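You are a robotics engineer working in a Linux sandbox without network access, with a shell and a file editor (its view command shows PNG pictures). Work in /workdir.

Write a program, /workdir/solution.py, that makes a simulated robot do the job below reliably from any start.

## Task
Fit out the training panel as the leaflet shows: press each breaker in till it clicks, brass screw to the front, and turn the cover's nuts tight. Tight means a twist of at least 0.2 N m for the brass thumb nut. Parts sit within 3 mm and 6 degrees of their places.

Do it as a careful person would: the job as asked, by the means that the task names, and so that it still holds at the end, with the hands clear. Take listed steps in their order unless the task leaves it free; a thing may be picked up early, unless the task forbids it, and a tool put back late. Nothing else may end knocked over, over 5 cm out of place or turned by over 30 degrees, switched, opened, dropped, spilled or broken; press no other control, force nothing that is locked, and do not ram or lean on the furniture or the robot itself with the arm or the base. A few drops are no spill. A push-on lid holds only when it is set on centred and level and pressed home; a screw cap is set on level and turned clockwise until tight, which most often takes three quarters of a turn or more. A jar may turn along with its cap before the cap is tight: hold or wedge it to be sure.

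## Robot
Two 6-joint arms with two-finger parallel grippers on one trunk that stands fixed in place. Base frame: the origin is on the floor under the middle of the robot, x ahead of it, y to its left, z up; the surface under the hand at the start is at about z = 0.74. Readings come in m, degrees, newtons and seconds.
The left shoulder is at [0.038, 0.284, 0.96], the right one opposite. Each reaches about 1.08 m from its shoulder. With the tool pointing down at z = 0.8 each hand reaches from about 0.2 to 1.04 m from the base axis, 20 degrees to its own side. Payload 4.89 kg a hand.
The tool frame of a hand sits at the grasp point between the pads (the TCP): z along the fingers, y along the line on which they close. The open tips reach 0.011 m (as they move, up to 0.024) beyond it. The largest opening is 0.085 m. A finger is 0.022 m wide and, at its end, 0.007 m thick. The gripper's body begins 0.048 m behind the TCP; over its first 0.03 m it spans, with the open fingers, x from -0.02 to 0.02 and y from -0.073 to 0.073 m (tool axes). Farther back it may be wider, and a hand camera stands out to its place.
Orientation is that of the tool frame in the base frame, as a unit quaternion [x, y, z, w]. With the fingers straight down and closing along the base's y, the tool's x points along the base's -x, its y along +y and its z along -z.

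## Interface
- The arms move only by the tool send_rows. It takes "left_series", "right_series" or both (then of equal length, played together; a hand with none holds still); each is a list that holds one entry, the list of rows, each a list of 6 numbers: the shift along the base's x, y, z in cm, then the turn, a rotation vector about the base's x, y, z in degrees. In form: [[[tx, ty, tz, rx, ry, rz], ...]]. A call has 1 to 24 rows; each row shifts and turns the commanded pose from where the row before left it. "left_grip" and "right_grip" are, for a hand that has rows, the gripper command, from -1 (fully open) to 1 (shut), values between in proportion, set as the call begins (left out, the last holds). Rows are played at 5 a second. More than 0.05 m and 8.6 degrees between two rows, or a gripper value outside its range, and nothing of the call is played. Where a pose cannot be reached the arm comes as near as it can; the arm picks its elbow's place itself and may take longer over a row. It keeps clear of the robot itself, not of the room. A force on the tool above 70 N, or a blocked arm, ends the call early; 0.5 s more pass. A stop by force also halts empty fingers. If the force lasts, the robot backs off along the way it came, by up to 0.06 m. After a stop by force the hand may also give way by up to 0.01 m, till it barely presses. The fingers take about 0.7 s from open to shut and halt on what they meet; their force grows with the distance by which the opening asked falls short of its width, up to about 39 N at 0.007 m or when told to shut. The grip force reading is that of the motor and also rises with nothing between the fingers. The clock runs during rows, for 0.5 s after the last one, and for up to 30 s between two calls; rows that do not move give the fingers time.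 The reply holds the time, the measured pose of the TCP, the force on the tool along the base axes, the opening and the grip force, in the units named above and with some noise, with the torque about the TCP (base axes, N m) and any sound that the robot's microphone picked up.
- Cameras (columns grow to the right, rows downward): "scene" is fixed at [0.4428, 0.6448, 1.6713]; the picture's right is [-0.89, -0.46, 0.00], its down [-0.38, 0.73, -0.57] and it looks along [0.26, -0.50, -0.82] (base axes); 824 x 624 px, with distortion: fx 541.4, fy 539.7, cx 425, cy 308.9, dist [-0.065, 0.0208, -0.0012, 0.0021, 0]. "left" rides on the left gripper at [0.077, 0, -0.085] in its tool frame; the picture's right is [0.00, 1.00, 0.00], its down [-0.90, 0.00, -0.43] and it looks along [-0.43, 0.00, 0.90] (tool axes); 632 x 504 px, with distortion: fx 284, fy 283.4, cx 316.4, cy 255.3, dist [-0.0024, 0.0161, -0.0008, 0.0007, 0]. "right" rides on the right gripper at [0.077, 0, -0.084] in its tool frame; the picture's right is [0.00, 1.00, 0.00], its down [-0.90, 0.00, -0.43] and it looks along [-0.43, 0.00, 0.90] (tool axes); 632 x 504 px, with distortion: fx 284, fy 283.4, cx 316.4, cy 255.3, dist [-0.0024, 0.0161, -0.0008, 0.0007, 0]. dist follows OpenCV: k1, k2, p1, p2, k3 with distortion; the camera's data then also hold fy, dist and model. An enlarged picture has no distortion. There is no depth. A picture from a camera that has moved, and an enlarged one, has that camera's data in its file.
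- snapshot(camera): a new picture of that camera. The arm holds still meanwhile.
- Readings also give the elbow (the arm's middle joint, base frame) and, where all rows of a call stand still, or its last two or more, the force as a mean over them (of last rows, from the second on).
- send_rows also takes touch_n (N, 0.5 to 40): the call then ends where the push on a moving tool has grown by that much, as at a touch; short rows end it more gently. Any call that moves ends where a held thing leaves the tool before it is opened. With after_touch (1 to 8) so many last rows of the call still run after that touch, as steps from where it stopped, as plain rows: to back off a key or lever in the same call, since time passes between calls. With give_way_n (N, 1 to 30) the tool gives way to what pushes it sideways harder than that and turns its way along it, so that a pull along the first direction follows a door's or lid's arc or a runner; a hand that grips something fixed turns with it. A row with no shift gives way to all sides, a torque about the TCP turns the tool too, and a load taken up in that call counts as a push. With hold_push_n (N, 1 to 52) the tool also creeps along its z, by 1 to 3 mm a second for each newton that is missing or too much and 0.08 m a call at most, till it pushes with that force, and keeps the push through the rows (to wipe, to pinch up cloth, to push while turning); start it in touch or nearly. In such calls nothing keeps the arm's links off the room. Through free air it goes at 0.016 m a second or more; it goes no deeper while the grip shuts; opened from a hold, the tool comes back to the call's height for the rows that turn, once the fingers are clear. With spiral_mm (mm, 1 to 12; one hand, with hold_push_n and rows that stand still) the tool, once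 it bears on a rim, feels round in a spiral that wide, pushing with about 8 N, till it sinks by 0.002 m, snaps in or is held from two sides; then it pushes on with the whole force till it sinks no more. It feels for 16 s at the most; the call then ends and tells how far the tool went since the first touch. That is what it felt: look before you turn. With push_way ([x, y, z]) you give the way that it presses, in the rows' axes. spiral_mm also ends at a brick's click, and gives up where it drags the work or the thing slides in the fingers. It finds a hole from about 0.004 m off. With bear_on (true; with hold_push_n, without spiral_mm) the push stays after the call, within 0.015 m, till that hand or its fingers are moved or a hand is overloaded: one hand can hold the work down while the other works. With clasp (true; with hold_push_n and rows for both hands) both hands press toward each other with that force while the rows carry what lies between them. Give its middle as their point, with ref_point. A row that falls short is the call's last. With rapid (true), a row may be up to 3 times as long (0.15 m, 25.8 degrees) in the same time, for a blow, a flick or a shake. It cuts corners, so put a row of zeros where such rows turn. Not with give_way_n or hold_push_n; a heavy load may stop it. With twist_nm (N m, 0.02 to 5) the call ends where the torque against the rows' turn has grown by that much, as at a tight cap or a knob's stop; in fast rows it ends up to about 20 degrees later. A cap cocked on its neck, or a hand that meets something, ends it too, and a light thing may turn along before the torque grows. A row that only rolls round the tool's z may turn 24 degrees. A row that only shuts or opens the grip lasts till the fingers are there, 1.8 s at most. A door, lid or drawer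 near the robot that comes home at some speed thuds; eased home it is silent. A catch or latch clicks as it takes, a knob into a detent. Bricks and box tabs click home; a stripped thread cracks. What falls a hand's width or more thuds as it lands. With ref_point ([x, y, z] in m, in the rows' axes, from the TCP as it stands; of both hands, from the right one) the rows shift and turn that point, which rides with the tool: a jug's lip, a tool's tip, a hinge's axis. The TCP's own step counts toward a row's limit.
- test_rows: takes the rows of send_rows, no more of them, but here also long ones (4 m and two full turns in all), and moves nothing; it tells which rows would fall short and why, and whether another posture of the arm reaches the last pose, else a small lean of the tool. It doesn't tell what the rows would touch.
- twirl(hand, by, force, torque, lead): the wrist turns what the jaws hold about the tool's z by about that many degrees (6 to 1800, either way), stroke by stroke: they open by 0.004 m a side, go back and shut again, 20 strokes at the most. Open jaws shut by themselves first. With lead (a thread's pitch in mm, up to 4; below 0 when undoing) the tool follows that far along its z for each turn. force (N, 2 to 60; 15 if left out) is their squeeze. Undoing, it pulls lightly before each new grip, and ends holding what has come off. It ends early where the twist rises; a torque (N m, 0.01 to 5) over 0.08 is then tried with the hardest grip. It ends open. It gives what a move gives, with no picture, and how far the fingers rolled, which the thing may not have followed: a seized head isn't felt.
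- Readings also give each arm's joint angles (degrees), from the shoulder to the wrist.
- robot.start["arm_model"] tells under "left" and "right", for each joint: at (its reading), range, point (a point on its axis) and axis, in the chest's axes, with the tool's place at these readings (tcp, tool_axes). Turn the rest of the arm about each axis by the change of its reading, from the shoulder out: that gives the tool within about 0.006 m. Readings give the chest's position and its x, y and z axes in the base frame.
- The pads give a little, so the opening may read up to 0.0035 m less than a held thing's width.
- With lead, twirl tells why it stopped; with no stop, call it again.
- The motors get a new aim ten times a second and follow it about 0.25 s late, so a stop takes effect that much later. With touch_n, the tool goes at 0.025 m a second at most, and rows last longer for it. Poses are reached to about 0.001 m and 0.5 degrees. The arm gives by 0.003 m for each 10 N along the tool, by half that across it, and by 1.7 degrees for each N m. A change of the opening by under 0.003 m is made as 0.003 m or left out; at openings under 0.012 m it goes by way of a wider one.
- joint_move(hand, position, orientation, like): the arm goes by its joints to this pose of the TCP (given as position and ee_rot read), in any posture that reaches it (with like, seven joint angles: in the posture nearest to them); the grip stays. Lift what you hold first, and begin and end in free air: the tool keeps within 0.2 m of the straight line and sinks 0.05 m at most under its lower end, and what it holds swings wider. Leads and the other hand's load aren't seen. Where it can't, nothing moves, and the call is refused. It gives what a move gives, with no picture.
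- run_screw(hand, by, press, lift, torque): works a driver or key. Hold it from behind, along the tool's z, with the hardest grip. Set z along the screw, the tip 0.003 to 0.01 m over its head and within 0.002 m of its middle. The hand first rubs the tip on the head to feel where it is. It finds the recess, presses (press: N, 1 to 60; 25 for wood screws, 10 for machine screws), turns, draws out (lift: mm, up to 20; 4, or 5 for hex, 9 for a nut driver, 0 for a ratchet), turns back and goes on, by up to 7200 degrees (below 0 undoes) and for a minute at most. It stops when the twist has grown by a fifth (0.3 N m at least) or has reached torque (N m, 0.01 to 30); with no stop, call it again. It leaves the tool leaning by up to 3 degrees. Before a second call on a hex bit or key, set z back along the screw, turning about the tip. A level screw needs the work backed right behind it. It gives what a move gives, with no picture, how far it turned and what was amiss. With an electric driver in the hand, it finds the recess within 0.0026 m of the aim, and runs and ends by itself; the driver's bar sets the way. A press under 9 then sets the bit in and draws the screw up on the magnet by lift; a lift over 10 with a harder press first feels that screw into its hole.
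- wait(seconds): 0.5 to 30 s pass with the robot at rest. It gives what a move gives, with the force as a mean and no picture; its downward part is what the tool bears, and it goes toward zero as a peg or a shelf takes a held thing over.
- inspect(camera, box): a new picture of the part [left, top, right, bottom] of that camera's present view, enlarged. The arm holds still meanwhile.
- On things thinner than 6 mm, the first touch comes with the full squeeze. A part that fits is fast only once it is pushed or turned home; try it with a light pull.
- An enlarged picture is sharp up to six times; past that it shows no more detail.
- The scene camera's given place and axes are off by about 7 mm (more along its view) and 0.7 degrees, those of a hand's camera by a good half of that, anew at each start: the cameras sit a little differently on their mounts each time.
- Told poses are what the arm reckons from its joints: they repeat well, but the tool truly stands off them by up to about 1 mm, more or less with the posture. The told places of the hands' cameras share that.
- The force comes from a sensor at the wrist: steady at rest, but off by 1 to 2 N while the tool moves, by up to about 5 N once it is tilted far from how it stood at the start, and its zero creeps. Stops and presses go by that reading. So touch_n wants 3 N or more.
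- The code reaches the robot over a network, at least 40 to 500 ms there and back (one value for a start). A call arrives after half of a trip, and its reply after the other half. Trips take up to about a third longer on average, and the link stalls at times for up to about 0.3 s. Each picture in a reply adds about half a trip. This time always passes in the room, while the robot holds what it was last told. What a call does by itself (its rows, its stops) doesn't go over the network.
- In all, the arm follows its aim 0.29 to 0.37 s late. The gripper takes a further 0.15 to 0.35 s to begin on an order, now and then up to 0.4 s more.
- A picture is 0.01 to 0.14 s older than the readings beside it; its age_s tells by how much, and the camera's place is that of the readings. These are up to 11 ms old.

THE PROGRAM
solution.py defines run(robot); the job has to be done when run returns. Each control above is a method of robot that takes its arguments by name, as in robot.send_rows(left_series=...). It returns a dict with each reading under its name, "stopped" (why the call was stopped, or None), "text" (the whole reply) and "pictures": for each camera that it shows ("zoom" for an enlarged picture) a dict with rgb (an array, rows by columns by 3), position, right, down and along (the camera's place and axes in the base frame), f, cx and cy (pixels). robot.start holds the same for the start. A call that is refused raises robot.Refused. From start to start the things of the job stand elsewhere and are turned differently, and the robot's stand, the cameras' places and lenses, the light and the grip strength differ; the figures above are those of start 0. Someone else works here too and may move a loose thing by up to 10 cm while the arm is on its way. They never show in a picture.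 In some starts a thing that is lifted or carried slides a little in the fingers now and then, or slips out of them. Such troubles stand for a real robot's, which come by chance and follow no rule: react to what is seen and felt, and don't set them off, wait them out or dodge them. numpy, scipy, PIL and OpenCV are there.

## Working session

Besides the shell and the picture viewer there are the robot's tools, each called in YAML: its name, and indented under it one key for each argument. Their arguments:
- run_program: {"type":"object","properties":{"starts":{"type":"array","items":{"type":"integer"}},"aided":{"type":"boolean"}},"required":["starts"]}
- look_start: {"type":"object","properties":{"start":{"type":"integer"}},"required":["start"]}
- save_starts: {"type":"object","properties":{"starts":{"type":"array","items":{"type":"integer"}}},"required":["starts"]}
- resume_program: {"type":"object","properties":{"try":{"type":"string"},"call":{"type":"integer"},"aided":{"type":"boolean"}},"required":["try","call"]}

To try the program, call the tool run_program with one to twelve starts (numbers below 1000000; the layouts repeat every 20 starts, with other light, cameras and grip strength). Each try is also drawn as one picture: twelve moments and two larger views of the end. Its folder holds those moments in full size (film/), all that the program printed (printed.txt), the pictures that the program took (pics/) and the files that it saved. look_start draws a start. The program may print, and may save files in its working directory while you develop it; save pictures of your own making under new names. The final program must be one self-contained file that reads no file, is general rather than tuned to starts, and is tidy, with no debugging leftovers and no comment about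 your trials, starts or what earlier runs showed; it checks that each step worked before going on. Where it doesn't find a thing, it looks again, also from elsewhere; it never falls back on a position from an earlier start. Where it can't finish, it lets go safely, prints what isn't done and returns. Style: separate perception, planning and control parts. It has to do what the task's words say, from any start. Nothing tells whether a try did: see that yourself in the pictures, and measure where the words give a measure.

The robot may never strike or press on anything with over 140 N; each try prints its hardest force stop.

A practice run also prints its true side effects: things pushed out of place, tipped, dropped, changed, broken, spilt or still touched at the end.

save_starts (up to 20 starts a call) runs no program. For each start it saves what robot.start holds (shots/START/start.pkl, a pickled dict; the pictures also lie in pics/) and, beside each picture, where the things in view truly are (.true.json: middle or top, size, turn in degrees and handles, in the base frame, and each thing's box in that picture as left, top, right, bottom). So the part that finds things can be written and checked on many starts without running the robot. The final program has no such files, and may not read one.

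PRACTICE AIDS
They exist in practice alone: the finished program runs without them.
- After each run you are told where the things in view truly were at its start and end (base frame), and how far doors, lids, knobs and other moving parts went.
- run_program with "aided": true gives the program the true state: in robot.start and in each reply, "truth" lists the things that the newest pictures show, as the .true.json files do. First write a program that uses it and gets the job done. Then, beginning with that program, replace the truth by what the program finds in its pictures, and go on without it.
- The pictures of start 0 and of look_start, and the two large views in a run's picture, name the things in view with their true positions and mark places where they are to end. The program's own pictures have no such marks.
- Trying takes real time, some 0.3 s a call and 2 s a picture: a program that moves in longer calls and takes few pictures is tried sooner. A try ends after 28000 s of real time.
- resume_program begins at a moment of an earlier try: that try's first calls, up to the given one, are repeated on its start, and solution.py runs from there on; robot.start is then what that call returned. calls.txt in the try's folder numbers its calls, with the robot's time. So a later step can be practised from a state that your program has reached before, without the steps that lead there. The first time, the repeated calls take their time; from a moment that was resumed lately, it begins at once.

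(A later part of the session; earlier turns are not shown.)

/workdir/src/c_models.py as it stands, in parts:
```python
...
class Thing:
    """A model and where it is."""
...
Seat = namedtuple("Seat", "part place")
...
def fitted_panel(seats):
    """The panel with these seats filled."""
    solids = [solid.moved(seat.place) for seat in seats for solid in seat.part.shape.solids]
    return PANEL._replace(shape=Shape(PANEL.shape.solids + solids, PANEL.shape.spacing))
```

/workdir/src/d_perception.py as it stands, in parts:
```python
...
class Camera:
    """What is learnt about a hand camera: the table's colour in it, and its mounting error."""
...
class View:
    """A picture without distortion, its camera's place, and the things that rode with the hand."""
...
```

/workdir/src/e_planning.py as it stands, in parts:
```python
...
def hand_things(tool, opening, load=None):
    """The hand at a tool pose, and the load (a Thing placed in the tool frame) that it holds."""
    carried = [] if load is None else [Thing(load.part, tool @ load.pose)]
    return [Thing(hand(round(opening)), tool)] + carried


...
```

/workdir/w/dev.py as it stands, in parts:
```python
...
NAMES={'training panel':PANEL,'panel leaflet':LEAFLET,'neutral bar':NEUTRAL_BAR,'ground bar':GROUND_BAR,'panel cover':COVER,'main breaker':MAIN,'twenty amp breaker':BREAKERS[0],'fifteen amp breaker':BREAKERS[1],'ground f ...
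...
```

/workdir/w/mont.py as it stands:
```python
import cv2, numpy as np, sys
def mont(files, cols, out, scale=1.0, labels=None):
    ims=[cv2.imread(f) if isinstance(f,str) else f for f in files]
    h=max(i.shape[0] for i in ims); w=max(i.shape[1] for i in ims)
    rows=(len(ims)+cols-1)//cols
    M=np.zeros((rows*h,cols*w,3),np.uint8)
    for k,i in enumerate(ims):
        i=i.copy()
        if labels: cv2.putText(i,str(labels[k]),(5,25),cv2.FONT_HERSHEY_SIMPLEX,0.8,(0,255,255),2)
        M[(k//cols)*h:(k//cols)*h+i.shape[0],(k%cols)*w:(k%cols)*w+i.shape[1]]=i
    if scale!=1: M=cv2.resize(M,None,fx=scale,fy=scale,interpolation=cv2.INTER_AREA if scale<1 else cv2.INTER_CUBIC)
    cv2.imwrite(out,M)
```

```bash
cd /workdir; for s in 2 7 8 11; do echo "== $s"; grep -n "MISHAP\|MOVE\|calibrate" runs/010_start$s/log.txt | cut -c1-170; done
```

```text
== 2
48:  45   88.7 calibrate [618.   61.  739.8] -90.73 (np.float64(0.8775926114092093), 12) [array([ 2.2, -0.8, -5.5,  0.1,  0.4,  0.2]), array([ 2.5,  0. ,  8.6,  0.5, -0.3
61:  48  102.8 MOVE ('left', 'neutral bar', array([599. , 333.1, 762.9]), 'tilt', 0, 'grip', 10, 'lean', 0, 'seat', array([-82.,  62.,   8.]))
98:  74  179.9 MOVE ('left', 'ground bar', array([600.2, 287.3, 760.2]), 'tilt', 2, 'grip', 10, 'lean', 2, 'seat', array([ 82., -62.,   8.]))
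134: 100  228.4 MOVE ('right', 'main breaker', array([ 706.6, -188.8,  781.9]), 'tilt', 0, 'grip', 42, 'lean', 0, 'seat', array([-126. ,    0. ,    9.5]))
169: 125  280.1 MOVE ('left', 'red breaker', array([ 586.9, -225.6,  782.9]), 'tilt', 0, 'grip', 42, 'lean', 0, 'seat', array([-84. ,   0. ,   9.5]))
207: 151  334.9 MOVE ('right', 'blue breaker', array([ 707.1, -321.9,  783.2]), 'tilt', 0, 'grip', 42, 'lean', 0, 'seat', array([-56. ,   0. ,   9.5]))
214: 154  343.0 MOVE ('right', 'blue breaker', array([ 708. , -267.6,  781.1]), 'tilt', 1, 'grip', 42, 'lean', 1, 'seat', array([-56. ,   0. ,   9.5]))
249: 179  394.4 MOVE ('right', 'yellow breaker', array([ 709.4, -380. ,  781. ]), 'tilt', 0, 'grip', 42, 'lean', 0, 'seat', array([-28. ,   0. ,   9.5]))
256: 182  402.1 MOVE ('right', 'yellow breaker', array([ 587.2, -279.9,  781.3]), 'tilt', 1, 'grip', 42, 'lean', 1, 'seat', array([-28. ,   0. ,   9.5]))
262: 184  404.7 MOVE ('right', 'yellow breaker', array([ 588.5, -278.6,  781. ]), 'tilt', 0, 'grip', 42, 'lean', 0, 'seat', array([-28. ,   0. ,   9.5]))
269: 187  412.7 MOVE ('right', 'yellow breaker', array([ 587.3, -276.8,  781.7]), 'tilt', 0, 'grip', 42, 'lean', 0, 'seat', array([-28. ,   0. ,   9.5]))
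276: 190  420.2 MOVE ('right', 'yellow breaker', array([ 588.2, -278.6,  781.3]), 'tilt', 0, 'grip', 42, 'lean', 0, 'seat', array([-28. ,   0. ,   9.5]))
313: 216  472.3 MOVE ('right', 'blue breaker', array([ 708.2, -323.4,  780.8]), 'tilt', 1, 'grip', 42, 'lean', 1, 'seat', array([28. ,  0. ,  9.5]))
347: 240  519.5 MOVE ('left', 'red breaker', array([ 587. , -173. ,  783.6]), 'tilt', 5, 'grip', 42, 'lean', 5, 'seat', array([56. ,  0. ,  9.5]))
381: 265  572.2 MOVE ('right', 'red breaker', array([ 588. , -328.2,  782.4]), 'tilt', 3, 'grip', 42, 'lean', 3, 'seat', array([84. ,  0. ,  9.5]))
418: 292  626.7 MOVE ('right', 'yellow breaker', array([ 708.4, -377.9,  782.1]), 'tilt', 1, 'grip', 42, 'lean', 1, 'seat', array([112. ,   0. ,   9.5]))
454: 318  676.4 MOVE ('right', 'blue breaker', array([ 603.1, -386.6,  756. ]), 'tilt', 92, 'grip', 42, 'lean', 47, 'relay', array([ 440. , -240. ,  739.8]))
458: 320  681.2 MOVE ('right', 'blue breaker', array([ 604.3, -388.2,  759.4]), 'tilt', 88, 'grip', 42, 'lean', 43, 'relay', array([ 440. , -240. ,  739.8]))
479: 338  718.4 MOVE ('right', 'blue breaker', array([ 440. , -240.5,  774.9]), 'tilt', 0, 'grip', 42, 'lean', 0, 'seat', array([140. ,   0. ,   9.5]))
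521: 369  775.5 MOVE ('left', 'cover', array([674.3, 445.2, 775. ]), 'tilt', 0, 'grip', 34, 'lean', 0, 'seat', array([ 0. ,  0. , 55.2]))
554: 395  825.2 MISHAP ('the panel is not where it was',)
574: 413  854.8 MISHAP ('the panel is not to be seen',)
592: 429  887.1 MISHAP ('the panel is not to be seen',)
== 7
48:  45   78.1 calibrate [641.1 -17.7 739.7] 3.78 (np.float64(0.9723144024350703), 12) [array([-0.9, -2.1, -1.6, -0.7,  0.7, -0.1]), array([-0.9,  6.8,  5.9, -0. ,  0.1, 
61:  48   92.4 MOVE ('right', 'ground bar', array([618.8, 158.8, 761.4]), 'tilt', 0, 'grip', 10, 'lean', 0, 'seat', array([ 82., -62.,   8.]))
94:  72  164.5 MOVE None
95:  72  164.5 MISHAP ('no way is seen to bring the neutral bar',)
121:  89  187.6 MOVE ('left', 'neutral bar', array([644.3, 223.3, 761.9]), 'tilt', 0, 'grip', 10, 'lean', 0, 'seat', array([-82.,  62.,   8.]))
151: 110  250.5 MOVE ('right', 'main breaker', array([ 761.4, -271.8,  781.9]), 'tilt', 0, 'grip', 42, 'lean', 0, 'seat', array([-126. ,    0. ,    9.5]))
188: 137  298.7 MOVE ('right', 'red breaker', array([ 626.3, -397.6,  781.1]), 'tilt', 0, 'grip', 42, 'lean', 0, 'seat', array([-84. ,   0. ,   9.5]))
226: 163  343.8 MOVE ('right', 'blue breaker', array([ 620.1, -450.7,  781.5]), 'tilt', 1, 'grip', 42, 'lean', 1, 'seat', array([-56. ,   0. ,   9.5]))
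262: 189  388.6 MOVE ('right', 'yellow breaker', array([ 740.5, -461.9,  778.5]), 'tilt', 0, 'grip', 42, 'lean', 0, 'seat', array([-28. ,   0. ,   9.5]))
297: 214  433.3 MOVE ('right', 'blue breaker', array([ 745. , -405.7,  782. ]), 'tilt', 0, 'grip', 42, 'lean', 0, 'seat', array([28. ,  0. ,  9.5]))
332: 239  477.5 MOVE ('right', 'red breaker', array([ 643.3, -241.7,  781.4]), 'tilt', 0, 'grip', 42, 'lean', 0, 'seat', array([56. ,  0. ,  9.5]))
377: 271  536.2 MOVE ('right', 'red breaker', array([ 637.4, -295.6,  781.2]), 'tilt', 1, 'grip', 42, 'lean', 1, 'seat', array([84. ,  0. ,  9.5]))
411: 295  579.8 MOVE ('right', 'yellow breaker', array([ 631.8, -347.6,  781.3]), 'tilt', 1, 'grip', 42, 'lean', 1, 'seat', array([112. ,   0. ,   9.5]))
441: 316  620.1 MOVE ('right', 'blue breaker', array([ 751.6, -350. ,  782.2]), 'tilt', 1, 'grip', 42, 'lean', 1, 'seat', array([140. ,   0. ,   9.5]))
476: 342  666.4 MOVE ('left', 'cover', array([707.9, 341.5, 773.4]), 'tilt', 0, 'grip', 34, 'lean', 0, 'seat', array([ 0. ,  0. , 55.2]))
508: 365  707.9 MOVE ('left', 'thumb nut', array([825.4, 219.6, 758.9]), 'tilt', 0, 'grip', 26, 'lean', 0, 'seat', array([ 0. , 62. , 58.2]))
546: 393  910.5 MOVE ('left', 'thumb nut', array([754. , 210.5, 755.8]), 'tilt', 1, 'grip', 26, 'lean', 1, 'seat', array([  0. , -62. ,  58.2]))
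== 8
48:  45   80.0 calibrate [699.3  63.1 740.1] -94.57 (np.float64(0.6335583317386875), 12) [array([ 1.3,  0.9, -3.3,  0.8, -0.3,  0.3]), array([ 3.8,  4.3, -4. , -0.4,  0.3
61:  48   94.0 MOVE ('left', 'neutral bar', array([647.8, 333.1, 761.2]), 'tilt', 0, 'grip', 10, 'lean', 0, 'seat', array([-82.,  62.,   8.]))
97:  74  166.5 MOVE ('right', 'ground bar', array([519.8, 257.6, 752.5]), 'tilt', 0, 'grip', 10, 'lean', 0, 'seat', array([ 82., -62.,   8.]))
139: 105  223.4 MOVE ('right', 'main breaker', array([ 751.9, -166.9,  783.7]), 'tilt', 0, 'grip', 42, 'lean', 0, 'seat', array([-126. ,    0. ,    9.5]))
173: 129  264.2 MOVE ('left', 'red breaker', array([ 632.2, -151.3,  782.6]), 'tilt', 0, 'grip', 42, 'lean', 0, 'seat', array([-84. ,   0. ,   9.5]))
187: 140  288.0 MISHAP ('the red breaker left the fingers',)
213: 158  314.7 MOVE ('left', 'red breaker', array([ 633.1, -153.6,  782.7]), 'tilt', 0, 'grip', 42, 'lean', 0, 'seat', array([-84. ,   0. ,   9.5]))
250: 184  377.2 MOVE ('right', 'blue breaker', array([ 752.1, -245. ,  782.8]), 'tilt', 0, 'grip', 42, 'lean', 0, 'seat', array([-56. ,   0. ,   9.5]))
284: 208  422.4 MOVE ('right', 'yellow breaker', array([ 631.9, -255. ,  783. ]), 'tilt', 0, 'grip', 42, 'lean', 0, 'seat', array([-28. ,   0. ,   9.5]))
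316: 228  460.0 MOVE ('right', 'blue breaker', array([ 752.3, -299.9,  782.4]), 'tilt', 2, 'grip', 42, 'lean', 2, 'seat', array([28. ,  0. ,  9.5]))
352: 254  504.2 MOVE ('right', 'red breaker', array([ 632.3, -201.3,  781.3]), 'tilt', 0, 'grip', 42, 'lean', 0, 'seat', array([56. ,  0. ,  9.5]))
387: 279  546.5 MOVE ('right', 'red breaker', array([ 632.1, -306.6,  781.9]), 'tilt', 0, 'grip', 42, 'lean', 0, 'seat', array([84. ,  0. ,  9.5]))
421: 303  588.5 MOVE ('right', 'yellow breaker', array([ 752.2, -356.1,  781.6]), 'tilt', 1, 'grip', 42, 'lean', 1, 'seat', array([112. ,   0. ,   9.5]))
452: 325  627.8 MOVE ('right', 'blue breaker', array([ 632.2, -358.3,  781.3]), 'tilt', 1, 'grip', 42, 'lean', 1, 'seat', array([140. ,   0. ,   9.5]))
487: 351  670.9 MOVE ('left', 'cover', array([722.8, 445.2, 773.6]), 'tilt', 0, 'grip', 34, 'lean', 0, 'seat', array([ 0. ,  0. , 55.2]))
521: 378  716.1 MISHAP ('the panel is not where it was',)
539: 394  740.4 MISHAP ('the panel is not to be seen',)
== 11
48:  45   82.1 calibrate [768.3  28.2 740.4] -88.16 (np.float64(0.29719754861134934), 12) [array([ 0.1, -2.4, -1.6, -0.2, -0.2, -0.3]), array([ 0.3,  5.3, -9.8,  0.1, -0.
61:  48   96.9 MOVE ('left', 'neutral bar', array([700.3, 282.3, 761.6]), 'tilt', 0, 'grip', 10, 'lean', 0, 'seat', array([-82.,  62.,   8.]))
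98:  74  169.9 MOVE ('left', 'ground bar', array([700.4, 238.2, 761.6]), 'tilt', 2, 'grip', 10, 'lean', 2, 'seat', array([ 82., -62.,   8.]))
132:  98  212.7 MOVE ('right', 'main breaker', array([ 801. , -253.9,  781.9]), 'tilt', 0, 'grip', 53.0, 'lean', 0, 'relay', array([600. , -60. , 740.4]))
154: 116  250.8 MOVE ('left', 'main breaker', array([600.1, -59.8, 774.2]), 'tilt', 0, 'grip', 42, 'lean', 0, 'seat', array([-126. ,    0. ,    9.5]))
190: 143  301.2 MOVE ('right', 'red breaker', array([ 681.1, -236.2,  782.7]), 'tilt', 0, 'grip', 42, 'lean', 0, 'seat', array([-84. ,   0. ,   9.5]))
228: 170  351.6 MOVE ('right', 'blue breaker', array([ 799.9, -332.9,  781.2]), 'tilt', 1, 'grip', 42, 'lean', 1, 'seat', array([-56. ,   0. ,   9.5]))
263: 194  397.9 MOVE ('right', 'yellow breaker', array([ 679.3, -340.5,  781.9]), 'tilt', 1, 'grip', 42, 'lean', 1, 'seat', array([-28. ,   0. ,   9.5]))
270: 196  401.8 MOVE ('right', 'yellow breaker', array([ 679.3, -340. ,  781.6]), 'tilt', 0, 'grip', 42, 'lean', 0, 'seat', array([-28. ,   0. ,   9.5]))
278: 199  409.3 MOVE ('right', 'yellow breaker', array([ 679.5, -341.3,  781.2]), 'tilt', 0, 'grip', 42, 'lean', 0, 'seat', array([-28. ,   0. ,   9.5]))
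315: 224  459.3 MOVE ('right', 'blue breaker', array([ 677.9, -444.7,  781.9]), 'tilt', 0, 'grip', 42, 'lean', 0, 'seat', array([28. ,  0. ,  9.5]))
349: 248  505.8 MOVE ('right', 'red breaker', array([ 679.9, -287.6,  781.4]), 'tilt', 1, 'grip', 42, 'lean', 1, 'seat', array([56. ,  0. ,  9.5]))
385: 274  552.2 MOVE ('right', 'red breaker', array([ 678.5, -392.7,  782. ]), 'tilt', 0, 'grip', 42, 'lean', 0, 'seat', array([84. ,  0. ,  9.5]))
417: 297  595.0 MOVE ('right', 'yellow breaker', array([ 796.6, -444.4,  790.8]), 'tilt', 8, 'grip', 42, 'lean', 8, 'seat', array([112. ,   0. ,   9.5]))
423: 300  602.7 MOVE ('right', 'yellow breaker', array([ 798.1, -445. ,  780.9]), 'tilt', 0, 'grip', 42, 'lean', 0, 'seat', array([112. ,   0. ,   9.5]))
429: 303  609.8 MOVE ('right', 'yellow breaker', array([ 797.8, -443.6,  781.1]), 'tilt', 0, 'grip', 42, 'lean', 0, 'seat', array([112. ,   0. ,   9.5]))
435: 306  617.0 MOVE ('right', 'yellow breaker', array([ 797.8, -445. ,  781.1]), 'tilt', 0, 'grip', 42, 'lean', 0, 'seat', array([112. ,   0. ,   9.5]))
441: 309  624.1 MOVE ('right', 'yellow breaker', array([ 798. , -443.7,  781.2]), 'tilt', 0, 'grip', 42, 'lean', 0, 'seat', array([112. ,   0. ,   9.5]))
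447: 312  631.3 MOVE ('right', 'yellow breaker', array([ 798. , -445.1,  781.2]), 'tilt', 0, 'grip', 42, 'lean', 0, 'seat', array([112. ,   0. ,   9.5]))
484: 339  681.6 MOVE ('right', 'blue breaker', array([ 798.7, -387.2,  781.5]), 'tilt', 1, 'grip', 42, 'lean', 1, 'seat', array([140. ,   0. ,   9.5]))
520: 366  729.4 MOVE ('left', 'cover', array([775.2, 394.5, 774. ]), 'tilt', 0, 'grip', 34, 'lean', 0, 'seat', array([ 0. ,  0. , 55.2]))
554: 393  778.1 MISHAP ('the panel is not where it was',)
574: 411  805.7 MISHAP ('the panel is not to be seen',)
592: 427  835.6 MISHAP ('the panel is not to be seen',)
```

```bash
cd /workdir; awk '/MOVE.*cover/{p=1} p' runs/010_start7/log.txt | cut -c1-230
```

```text
 342  666.4 MOVE ('left', 'cover', array([707.9, 341.5, 773.4]), 'tilt', 0, 'grip', 34, 'lean', 0, 'seat', array([ 0. ,  0. , 55.2]))
 343  671.4     r send_ 18 {} at [-254.4 -484.   320.1] F [ 0.2 -0.3  0.4] w 54.0   
 344  674.4     l send_ 11 {'left_grip': -0.15} at [ 89.  355.  135.4] F [ 0.6 -0.1  0.8] w 49.2   
 345  674.4   view 75
 345  674.4   locate cover merit 0.96 share 0.54 moved [-2.5 -0.9 -0.2] [ 0.3 -0.4  0. ]
 346  676.0     l send_ 3 {} at [ 86.8 355.2 121.2] F [ 0.8 -0.2  1.1] w 49.2   
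 347  679.0     l send_ 12 {'touch_n': 7} at [ 87.3 354.9  70.8] F [0.9 0.  1. ] w 49.2   
 348  680.1     l send_ 2 {} at [ 86.4 355.7  70.8] F [ 1.2 -0.1  0.6] w 49.2   
 349  681.2     l send_ 2 {} at [ 87.  354.9  70.8] F [1.  0.1 0.3] w 49.2   
 350  682.9     l send_ 5 {'touch_n': 7} at [ 86.3 354.6  51.3] F [0.4 0.4 0.7] w 49.2   
 351  685.0     l send_ 1 {'left_grip': 1.0} at [ 86.2 354.6  51.5] F [-0.1 -0.2  2. ] w 34.0   
 352  687.0     l send_ 7 {} at [ 85.8 354.9 134.4] F [ 0.  -0.3 -3. ] w 34.0   
 353  690.8     l send_ 15 {} at [  0.2  -0.4 135.7] F [ 0.2  0.5 -2.3] w 34.0   
 354  690.8   view 76
 354  690.8   locate cover merit 0.78 share 0.41 moved [ 0.7 -0.9 -0.3] [-0.2 -0.6 -0.6]
 354  690.8   locate panel merit 0.59 share 0.23 moved [-2.7  1.1  0.7] [ 0. -0.  0.]
 355  693.3     l send_ 2 {} at [ -0.1   1.1 134.7] F [ 0.8 -0.8 -2.5] w 34.0   
 356  694.3     l send_ 2 {} at [  0.5   0.8 135.4] F [ 0.6 -0.3 -2.6] w 34.0   
 357  695.4     l send_ 2 {} at [  0.6   1.  135.1] F [ 0.3  0.3 -2.6] w 34.0   
 358  696.5     l send_ 2 {} at [ -0.4   0.4 135.2] F [ 0.5  0.1 -3. ] w 34.0   
 359  698.5     l send_ 6 {'touch_n': 7} at [  0.5   0.9 113.3] F [ 0.4 -0.6 -2.2] w 34.0   
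 360  698.5   view 77
 360  698.5   locate cover merit 0.78 share 0.42 moved [-0.2  0.1 -0.1] [-0.2  0.1  0.1]
 360  698.5   locate panel merit 0.52 share 0.17 moved [ 0.2  0.1 -0.3] [ 0. -0. -0.]
 361  702.5     l send_ 16 {'touch_n': 6} at [ 0.8  0.6 90. ] F [ 0.   0.4 -0.8] w 34.0  stopped in row 15 (left hand): the force on the tool changed by as much as was asked; the commanded pose now lies on the row's line, as far a
 362  704.1     l send_ 9 {'touch_n': 10} at [ 0.8  0.6 89.9] F [ 0.5 -0.4 -2.4] w 34.0  stopped in row 5 (left hand): the force on the tool changed by as much as was asked; the commanded pose now lies on the row's line, as far al
 363  705.2     l send_ 1 {'left_grip': -0.08} at [ 1.   0.6 89.9] F [-0.1  0.   0.6] w 46.4   
 364  707.9     l send_ 10 {} at [  0.3   1.3 174.2] F [ 0.3 -0.2  0.6] w 46.4   
 365  707.9   view 78
 365  707.9   locate panel merit 0.63 share 0.17 moved [-0.1  0.1 -0.4] [ 0.  0. -0.]
 365  707.9   locate cover merit 0.89 share 0.25 moved [ 1.2  0.4 -0.5] [-0.1 -0.5 -0. ]
 365  707.9 FILLED cover
 365  707.9 MOVE ('left', 'thumb nut', array([825.4, 219.6, 758.9]), 'tilt', 0, 'grip', 26, 'lean', 0, 'seat', array([ 0. , 62. , 58.2]))
 366  711.8     l send_ 9 {'left_grip': 0.04} at [200.5 225.7 126.3] F [ 0.7 -0.3  0.5] w 41.6   
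 367  711.8   view 79
 367  711.8   locate thumb nut merit 0.90 share 1.00 moved [-1.8 -1.  -0.2] [-0.2  1.1  0. ]
 367  711.8   locate thumb nut merit 0.57 share 1.00 moved [-2.2 -1.5 -2.7] [0.8 0.2 0.7]
 368  713.3     l send_ 3 {} at [200.1 223.9 110.3] F [0.4 0.1 0.9] w 41.6   
 369  716.2     l send_ 11 {'touch_n': 7} at [199.  223.4  60.3] F [0.3 0.2 1. ] w 41.6   
 370  717.4     l send_ 2 {} at [199.2 224.6  60.4] F [-0.1 -0.1  0.5] w 41.6   
 371  718.4     l send_ 2 {} at [200.  224.   60.3] F [ 0.3 -0.1  0.4] w 41.6   
 372  719.5     l send_ 2 {} at [199.1 223.4  60.5] F [ 0.8 -0.1  0.3] w 41.6   
 373  721.4     l send_ 6 {'touch_n': 7} at [199.5 224.5  40.6] F [ 0.3 -0.3  0.9] w 41.6   
 374  723.5     l send_ 1 {'left_grip': 1.0} at [199.5 224.6  40.7] F [ 0.3 -0.2  0.9] w 25.2   
 375  725.8     l send_ 8 {} at [198.9 224.8 132.1] F [ 0.3 -0.3 -0.6] w 25.2   
 376  728.5     l send_ 10 {} at [  0.2  62.9 133. ] F [ 0.8  0.  -0.2] w 25.2   
 377  728.5   view 80
 377  728.5   locate thumb nut merit 0.93 share 0.77 moved [ 0.9 -0.4  0.3] [-0.1  0.6  0. ]
 377  728.5   locate panel merit 0.69 share 0.60 moved [-0.   1.   0.3] [-0. -0. -0.]
 378  731.0     l send_ 2 {} at [  1.   62.6 133.4] F [ 0.3 -0.1 -0.3] w 25.2   
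 379  732.1     l send_ 2 {} at [  1.   62.7 133.3] F [ 0.5 -0.5 -0.3] w 25.2   
 380  733.2     l send_ 2 {} at [  1.1  62.6 133. ] F [ 0.3 -0.3 -0.6] w 25.2   
 381  734.2     l send_ 2 {} at [  0.2  63.1 133.4] F [ 0.4 -0.2  0.5] w 25.2   
 382  735.9     l send_ 5 {'touch_n': 7} at [  0.7  62.3 114.7] F [-0.3 -0.1  0.7] w 25.2   
 383  735.9   view 81
 383  735.9   locate thumb nut merit 0.89 share 0.82 moved [-0.4  0.1  0.2] [-0.2  0.3  0. ]
 383  735.9   locate panel merit 0.69 share 0.51 moved [ 0.  -0.1 -0.1] [-0. -0. -0.]
 384  737.4     l send_ 2 {} at [  0.7  62.5 114.7] F [ 0.3 -0.3  0.6] w 25.2   
 385  738.5     l send_ 2 {} at [  0.1  63.4 114.5] F [ 0.3 -0.3  0. ] w 25.2   
 386  739.5     l send_ 2 {} at [  0.2  63.2 115.2] F [0.3 0.1 0.6] w 25.2   
 387  742.3     l send_ 16 {'touch_n': 6} at [ 0.2 62.5 96.8] F [0.3 0.  1. ] w 24.8  stopped in row 11 (left hand): the force on the tool changed by as much as was asked; the commanded pose now lies on the row's line, as far alon
 388  807.7     l twirl 0 {'hand': 'left', 'by': 1800, 'lead': 1.0, 'torque': 0.3} at [ 2.3 62.  94.1] F [0.5 0.  0.7] w 37.2   ['fingers rolled: 1050.0', 'strokes: 7']
 389  871.6     l twirl 0 {'hand': 'left', 'by': 1800, 'lead': 1.0, 'torque': 0.3} at [ 2.5 61.8 92.3] F [ 0.4 -1.   0.3] w 36.4   ['fingers rolled: 900.0', 'strokes: 6']
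 390  906.9     l twirl 0 {'hand': 'left', 'by': 1800, 'lead': 1.0, 'torque': 0.3} at [ 2.1 61.8 92.3] F [ 0.7 -0.8  0.7] w 36.4  the twist at the wrist rose to the torque asked for ['fingers rolled: 202.0', 'strokes: 4']
 391  907.8     l send_ 1 {'left_grip': 0.11} at [ 2.  61.8 92.3] F [ 0.7 -0.6  0.6] w 36.4   
 392  910.5     l send_ 10 {} at [  1.9  61.8 176.9] F [ 0.3 -0.6  0.5] w 36.4   
 393  910.5   view 82
 393  910.5   locate panel merit 0.70 share 0.65 moved [ 1.  -0.2 -0.3] [-0.  -0.   0.1]
 393  910.5   locate thumb nut merit 0.86 share 1.00 moved [-0.3  0.3 -0.3] [-0.2  1.1  0.1]
 393  910.5 FILLED thumb nut
 393  910.5 MOVE ('left', 'thumb nut', array([754. , 210.5, 755.8]), 'tilt', 1, 'grip', 26, 'lean', 1, 'seat', array([  0. , -62. ,  58.2]))
 394  913.8     l send_ 7 {'left_grip': 0.04} at [128.8 219.  123. ] F [ 0.4 -0.8  0.9] w 41.2   
 395  913.8   view 83
 395  913.8   locate thumb nut merit 0.88 share 1.00 moved [0.4 0.7 1.5] [-0.3  0.9 -0.3]
 396  915.3     l send_ 3 {} at [128.7 219.9 109.3] F [ 0.2 -0.5  0.9] w 41.2   
 397  918.2     l send_ 11 {'touch_n': 7} at [128.1 220.8  59. ] F [ 0.4 -0.4  1.2] w 41.2   
 398  919.2     l send_ 2 {} at [129.5 220.6  59.2] F [ 0.4 -0.9  0.7] w 41.2   
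 399  920.3     l send_ 2 {} at [128.6 220.1  60.2] F [ 0.3 -0.5  0.9] w 41.2   
 400  921.4     l send_ 2 {} at [128.8 221.2  59.5] F [ 0.4 -0.6  1.1] w 41.2   
 401  923.3     l send_ 6 {'touch_n': 7} at [127.9 220.4  39.2] F [ 0.  -0.2  1.1] w 41.2   
 402  924.8     l send_ 1 {'left_grip': 1.0} at [128.7 221.1  39.4] F [ 0.  -0.5  0.9] w 25.2   
 403  927.0     l send_ 8 {} at [128.6 220.5 132. ] F [ 0.6 -0.3 -0.4] w 25.2   
 404  932.4     l send_ 23 {} at [ -0.6 -61.3 132.9] F [ 0.2 -0.3  0.4] w 25.2   
 405  932.4   view 84
 405  932.4   locate thumb nut merit 0.94 share 0.79 moved [ 0.7  0.1 -0.6] [-0.1 -1.  -0. ]
 405  932.4   locate panel merit 0.65 share 0.46 moved [-1.4 -0.6  0.4] [ 0.  -0.   0.1]
 406  935.2     l send_ 2 {} at [  0.9 -60.6 132.3] F [ 0.  -0.4  0.2] w 25.2   
 407  936.3     l send_ 2 {} at [  0.9 -62.2 132. ] F [ 0.1 -0.2 -0.1] w 25.2   
 408  937.4     l send_ 2 {} at [  1.  -60.6 132.1] F [ 0.5 -0.7  0.3] w 25.2   
 409  938.4     l send_ 2 {} at [  0.9 -62.1 131.7] F [ 0.6 -0.5  0.9] w 25.2   
 410  940.1     l send_ 5 {'touch_n': 7} at [  1.1 -61.2 113.5] F [ 0.5 -0.5  0.2] w 25.2   
 411  940.1   view 85
 411  940.1   locate thumb nut merit 0.92 share 0.70 moved [-0.1  0.  -0. ] [-0.2 -0.2 -0. ]
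 411  940.1   locate panel merit 0.69 share 0.41 moved [ 0.  -0.3  0. ] [ 0. -0.  0.]
 412  941.6     l send_ 2 {} at [  0.5 -61.4 113.2] F [ 0.3 -0.3  0.2] w 25.2   
 413  942.7     l send_ 2 {} at [  1.6 -60.7 113.2] F [ 0.4 -0.5  0.5] w 25.2   
 414  943.8     l send_ 2 {} at [  0.2 -61.4 113.5] F [ 0.7 -0.6  0.6] w 25.2   
 415  946.6     l send_ 16 {'touch_n': 6} at [  0.5 -61.1  95.3] F [ 0.8 -0.2  1.9] w 24.8  stopped in row 11 (left hand): the force on the tool changed by as much as was asked; the commanded pose now lies on the row's line, as fa
 416 1013.2     l twirl 0 {'hand': 'left', 'by': 1800, 'lead': 1.0, 'torque': 0.3} at [  1.9 -61.4  92.6] F [ 0.3 -0.4  0.9] w 37.2   ['fingers rolled: 1090.0', 'strokes: 7']
 417 1077.0     l twirl 0 {'hand': 'left', 'by': 1800, 'lead': 1.0, 'torque': 0.3} at [  2.9 -61.2  89.9] F [ 0.4 -1.   0.9] w 36.4   ['fingers rolled: 900.0', 'strokes: 6']
 418 1111.8     l twirl 0 {'hand': 'left', 'by': 1800, 'lead': 1.0, 'torque': 0.3} at [  1.8 -60.9  89.8] F [ 0.6 -0.7  1.3] w 36.4  the twist at the wrist rose to the torque asked for ['fingers rolled: 202.0', 'strokes: 4']
 419 1112.7     l send_ 1 {'left_grip': 0.11} at [  1.8 -60.9  89.8] F [ 0.6 -0.8  1. ] w 36.4   
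 420 1115.3     l send_ 10 {} at [  1.5 -60.5 174.2] F [ 0.5 -0.7  0.3] w 39.2   
 421 1115.3   view 86
 421 1115.3   locate panel merit 0.76 share 0.67 moved [ 0.3  0.7 -0.1] [-0. -0. -0.]
 421 1115.3   locate thumb nut merit 0.83 share 1.00 moved [-0.2  0.3  0. ] [-0.5  0.3  0. ]
 421 1115.3 FILLED thumb nut
 422 1120.3     l send_ 18 {} at [-183.4  551.   318.8] F [ 0.8 -0.8  0.5] w 39.2   
```

```bash
cd /workdir; sed -n 417,456p runs/010_start11/log.txt | cut -c1-200; sed -n 540,556p runs/010_start11/log.txt | cut -c1-200; sed -n 173,190p runs/010_start8/log.txt | cut -c1-200
cat >> w/dev.py <<'E'
PARTS={p.name:p for p in NAMES.values()}
def loadv(run,n):
    d=pickle.load(open(f'/workdir/runs/{run}/v{n}.pkl','rb')); p=dict(d['picture']); p['rgb']=cv2.imdecode(p['rgb'],1)
    c=Camera(); c.mount=d['mount']; c.table_colour=d['colour']
    v=View(p,c,hand_things(d['tool'],d['opening'])); v.d=d; v.side=d['side']; v.tool=d['tool']
    v.seats=[Seat(PARTS[n],pl) for n,pl in d['filled']]
    v.things=[Thing(fitted_panel(v.seats) if n=='panel' else PARTS[n],q) for n,q in d['things']]
    v.load=d['load'] and Thing(PARTS[d['load'][0]],d['tool']@d['load'][1])
    return v
def raw(v,sc=1): return cv2.resize(v.rgb[::-1,::-1,::-1],None,fx=sc,fy=sc,interpolation=cv2.INTER_CUBIC)
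E
```

```text
 297  595.0 MOVE ('right', 'yellow breaker', array([ 796.6, -444.4,  790.8]), 'tilt', 8, 'grip', 42, 'lean', 8, 'seat', array([112. ,   0. ,   9.5]))
 298  601.5     r send_ 24 {'right_grip': -0.34} at [441.9  15.4 170.3] F [ 0.1  0.1 -0.9] w 57.2   
 299  602.7     r send_ 2 {'right_grip': -0.34} at [456.5  15.6 170.6] F [-0.1  0.5 -0.6] w 57.2   
 300  602.7   view 62
 300  602.7   locate yellow breaker merit 0.78 share 1.00 moved [ 1.6 -0.1 -8.8] [ 6.2 -1.2  0. ]
 300  602.7   locate blue breaker merit 0.80 share 1.00 moved [ 0.2 -1.1  0.7] [-2.7  0.2  0.1]
 300  602.7 MOVE ('right', 'yellow breaker', array([ 798.1, -445. ,  780.9]), 'tilt', 0, 'grip', 42, 'lean', 0, 'seat', array([112. ,   0. ,   9.5]))
 301  608.9     r send_ 24 {'right_grip': -0.34} at [473.8  15.4 161. ] F [-0.5  0.6  0.1] w 57.2   
 302  609.8     r send_ 1 {'right_grip': -0.34} at [473.8  15.5 161. ] F [-0.2  0.7  0.3] w 57.2   
 303  609.8   view 63
 303  609.8   locate yellow breaker merit 0.72 share 1.00 moved [-0.3  1.4  0.4] [ 0.2 -0.5 -0. ]
 303  609.8   locate blue breaker merit 0.64 share 1.00 moved [-0.3  1.2  0.2] [ 0.9  0.2 -0.4]
 303  609.8 MOVE ('right', 'yellow breaker', array([ 797.8, -443.6,  781.1]), 'tilt', 0, 'grip', 42, 'lean', 0, 'seat', array([112. ,   0. ,   9.5]))
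 304  616.0     r send_ 24 {'right_grip': -0.34} at [471.6  15.1 160.4] F [-0.3 -0.4 -0.7] w 57.2   
 305  617.0     r send_ 1 {'right_grip': -0.34} at [471.6  15.1 160.5] F [-0.2 -0.2 -0.3] w 57.2   
 306  617.0   view 64
 306  617.0   locate yellow breaker merit 0.76 share 1.00 moved [ 0.1 -1.2  0.7] [-0.8 -0.5 -0. ]
 306  617.0   locate blue breaker merit 0.71 share 1.00 moved [-0.3 -1.4 -1.6] [-0.4  0.1  0.4]
 306  617.0 MOVE ('right', 'yellow breaker', array([ 797.8, -445. ,  781.1]), 'tilt', 0, 'grip', 42, 'lean', 0, 'seat', array([112. ,   0. ,   9.5]))
 307  623.1     r send_ 24 {'right_grip': -0.34} at [473.4  14.9 162.4] F [-0.1  0.4 -0.6] w 57.2   
 308  624.1     r send_ 1 {'right_grip': -0.34} at [473.4  14.9 162.4] F [-0.2  0.1 -0.4] w 57.2   
 309  624.1   view 65
 309  624.1   locate yellow breaker merit 0.73 share 1.00 moved [ 0.2  1.3 -0. ] [-0.  -0.5 -0.1]
 309  624.1   locate blue breaker merit 0.66 share 0.97 moved [0.5 1.3 1.3] [ 0.3 -0.  -0.4]
 309  624.1 MOVE ('right', 'yellow breaker', array([ 798. , -443.7,  781.2]), 'tilt', 0, 'grip', 42, 'lean', 0, 'seat', array([112. ,   0. ,   9.5]))
 310  630.3     r send_ 24 {'right_grip': -0.34} at [473.1  15.  162.7] F [-0.3 -0.1 -0.9] w 57.2   
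 311  631.3     r send_ 1 {'right_grip': -0.34} at [473.2  15.  162.6] F [ 0.  -0.3 -0.6] w 57.2   
 312  631.3   view 66
 312  631.3   locate yellow breaker merit 0.80 share 1.00 moved [ 0.2 -1.1  0.6] [-0.7 -0.6  0.1]
 312  631.3   locate blue breaker merit 0.72 share 1.00 moved [-0.3 -1.4 -1.7] [-0.1 -0.   0.3]
 312  631.3 MOVE ('right', 'yellow breaker', array([ 798. , -445.1,  781.2]), 'tilt', 0, 'grip', 42, 'lean', 0, 'seat', array([112. ,   0. ,   9.5]))
 313  637.4     r send_ 24 {'right_grip': -0.34} at [473.   15.1 162.9] F [ 0.5  0.4 -1. ] w 57.2   
 314  638.4     r send_ 1 {'right_grip': -0.34} at [473.   15.1 162.9] F [ 0.4  0.4 -1.2] w 57.2   
 315  638.4   view 67
 315  638.4   locate yellow breaker merit 0.78 share 1.00 moved [-0.1  1.5  0. ] [ 0.1 -0.5 -0. ]
 315  638.4   locate blue breaker merit 0.66 share 1.00 moved [0.3 1.5 1.9] [ 0.3 -0.1 -0.2]
 316  640.2     r send_ 3 {} at [472.8  15.  147.1] F [-0.2  0.2 -0.7] w 57.2   
 317  643.2     r send_ 11 {'touch_n': 7} at [471.8  14.3  97.4] F [ 0.4  0.4 -0.8] w 57.2   
 318  644.4     r send_ 2 {} at [472.7  14.8  97.5] F [ 0.3  0.7 -0.5] w 57.2   
 319  645.6     r send_ 2 {} at [471.9  14.4  97.4] F [ 0.2  0.5 -0.7] w 57.2   
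 383  762.4     l send_ 2 {} at [  0.2  -0.1 135.5] F [-0.5 -0.3 -3.1] w 34.0   
 384  764.4     l send_ 6 {'touch_n': 7} at [  0.8   0.7 112.9] F [-0.5  0.1 -2.3] w 34.0   
 385  764.4   view 77
 385  764.4   locate cover merit 0.88 share 0.41 moved [ 0.2  0.2 -0.1] [-0.1 -0.1 -0.1]
 385  764.4   locate panel merit 0.53 share 0.16 moved [ 0.2 -0.1  0.2] [-0. -0. -0.]
 386  766.1     l send_ 2 {} at [  0.6   0.4 113.8] F [-0.2  0.4 -2.9] w 34.0   
 387  767.2     l send_ 2 {} at [  1.4   1.  113.6] F [-0.3  0.  -2.8] w 34.0   
 388  768.4     l send_ 2 {} at [  1.1  -0.3 113.6] F [-0.1  0.3 -3. ] w 34.0   
 389  772.2     l send_ 16 {'touch_n': 6} at [ 1.2  0.3 90.5] F [ 0.2  0.4 -1.9] w 34.0  stopped in row 16 (left hand): the force on the tool changed by as much as was asked; the commanded pose now li
 390  773.9     l send_ 9 {'touch_n': 10} at [ 1.3  0.5 90.5] F [ 0.4  0.5 -2.2] w 34.0  stopped in row 6 (left hand): the force on the tool changed by as much as was asked; the commanded pose now lie
 391  775.3     l send_ 1 {'left_grip': -0.08} at [ 1.3  0.4 90.5] F [0.2 0.2 1.1] w 46.4   
 392  778.1     l send_ 10 {} at [  1.3   0.4 175.1] F [-0.1 -0.1  0.3] w 46.4   
 393  778.1   view 78
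 393  778.1   locate panel merit 0.22 share 0.17 moved [-0.1 -0.3 -0.1] [-0. -0.  0.]
 393  778.1 MISHAP ('the panel is not where it was',)
 394  782.7     l send_ 17 {} at [-501.9 -333.1  320.7] F [-0.1 -0.4  0.4] w 46.4   
 395  784.9     r send_ 7 {'right_grip': -1.0} at [ 329.1 -287.9  350. ] F [ 0.   0.2 -0.5] w 85.1   
 129  264.2 MOVE ('left', 'red breaker', array([ 632.2, -151.3,  782.6]), 'tilt', 0, 'grip', 42, 'lean', 0, 'seat', array([-84. ,   0. ,   9.5]))
 130  269.8     r send_ 21 {} at [ 603.7 -231.8  320.2] F [ 1.   0.6 -0.4] w 54.4   
 131  274.6     l send_ 20 {'left_grip': -0.34} at [219.3 -49.3 164.5] F [-0.5 -0.1  1.2] w 56.8   
 132  274.6   view 35
 132  274.6   locate red breaker merit 0.90 share 1.00 moved [ 0.5 -1.  -0.8] [-0.1 -0.5  0.1]
 132  274.6   locate red breaker merit 0.91 share 0.93 moved [ 0.4 -1.2 -1.2] [-0.3 -0.4  0.3]
 132  274.6   locate yellow breaker merit 0.98 share 0.15 moved [ 0.4 -1.9 -1.2] [ 2.  -0.1  0. ]
 133  276.4     l send_ 3 {} at [220.7 -49.  147.9] F [-0.3 -0.4  1. ] w 56.8   
 134  279.2     l send_ 11 {'touch_n': 7} at [220.4 -49.3  97.7] F [-0.3  0.   0.4] w 56.8   
 135  280.3     l send_ 2 {} at [220.3 -49.4  98.2] F [ 0.8 -0.1  0.4] w 56.8   
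 136  281.4     l send_ 2 {} at [220.5 -49.3  98.2] F [0.4 0.3 0.6] w 56.8   
 137  282.5     l send_ 2 {} at [220.6 -49.3  98.2] F [0.1 0.6 0.7] w 56.8   
 138  284.4     l send_ 6 {'touch_n': 7} at [220.9 -49.2  78.4] F [0.1 0.  1.3] w 56.8   
 139  286.5     l send_ 1 {'left_grip': 1.0} at [220.9 -49.1  78.6] F [0.1 0.3 0.9] w 42.0   
 140  288.0 MISHAP ('the red breaker left the fingers',)
 140  288.0     l send_ 8 {} at [220.7 -49.4 141.9] F [-0.2  0.3 -0.1] w 25.6  stopped in row 5 (left hand): the held thing left the tool; the commanded pose is now the measured one 
 141  292.8     l send_ 20 {} at [-432.8 -314.4  319.8] F [0.3 0.2 0.1] w 0.0   
 142  294.9     r send_ 7 {'right_grip': -1.0} at [ 388.9 -179.3  350. ] F [-0.2  0.5 -0.1] w 85.2   
```

```bash
cd /workdir/w; cat > t6.py <<'E'
from dev import *
ims=[raw(loadv('010_start11',n)) for n in (62,63,64,78)]
mont(ims,2,'a.png')
E
python3 t6.py
```

```text
(no output)
```

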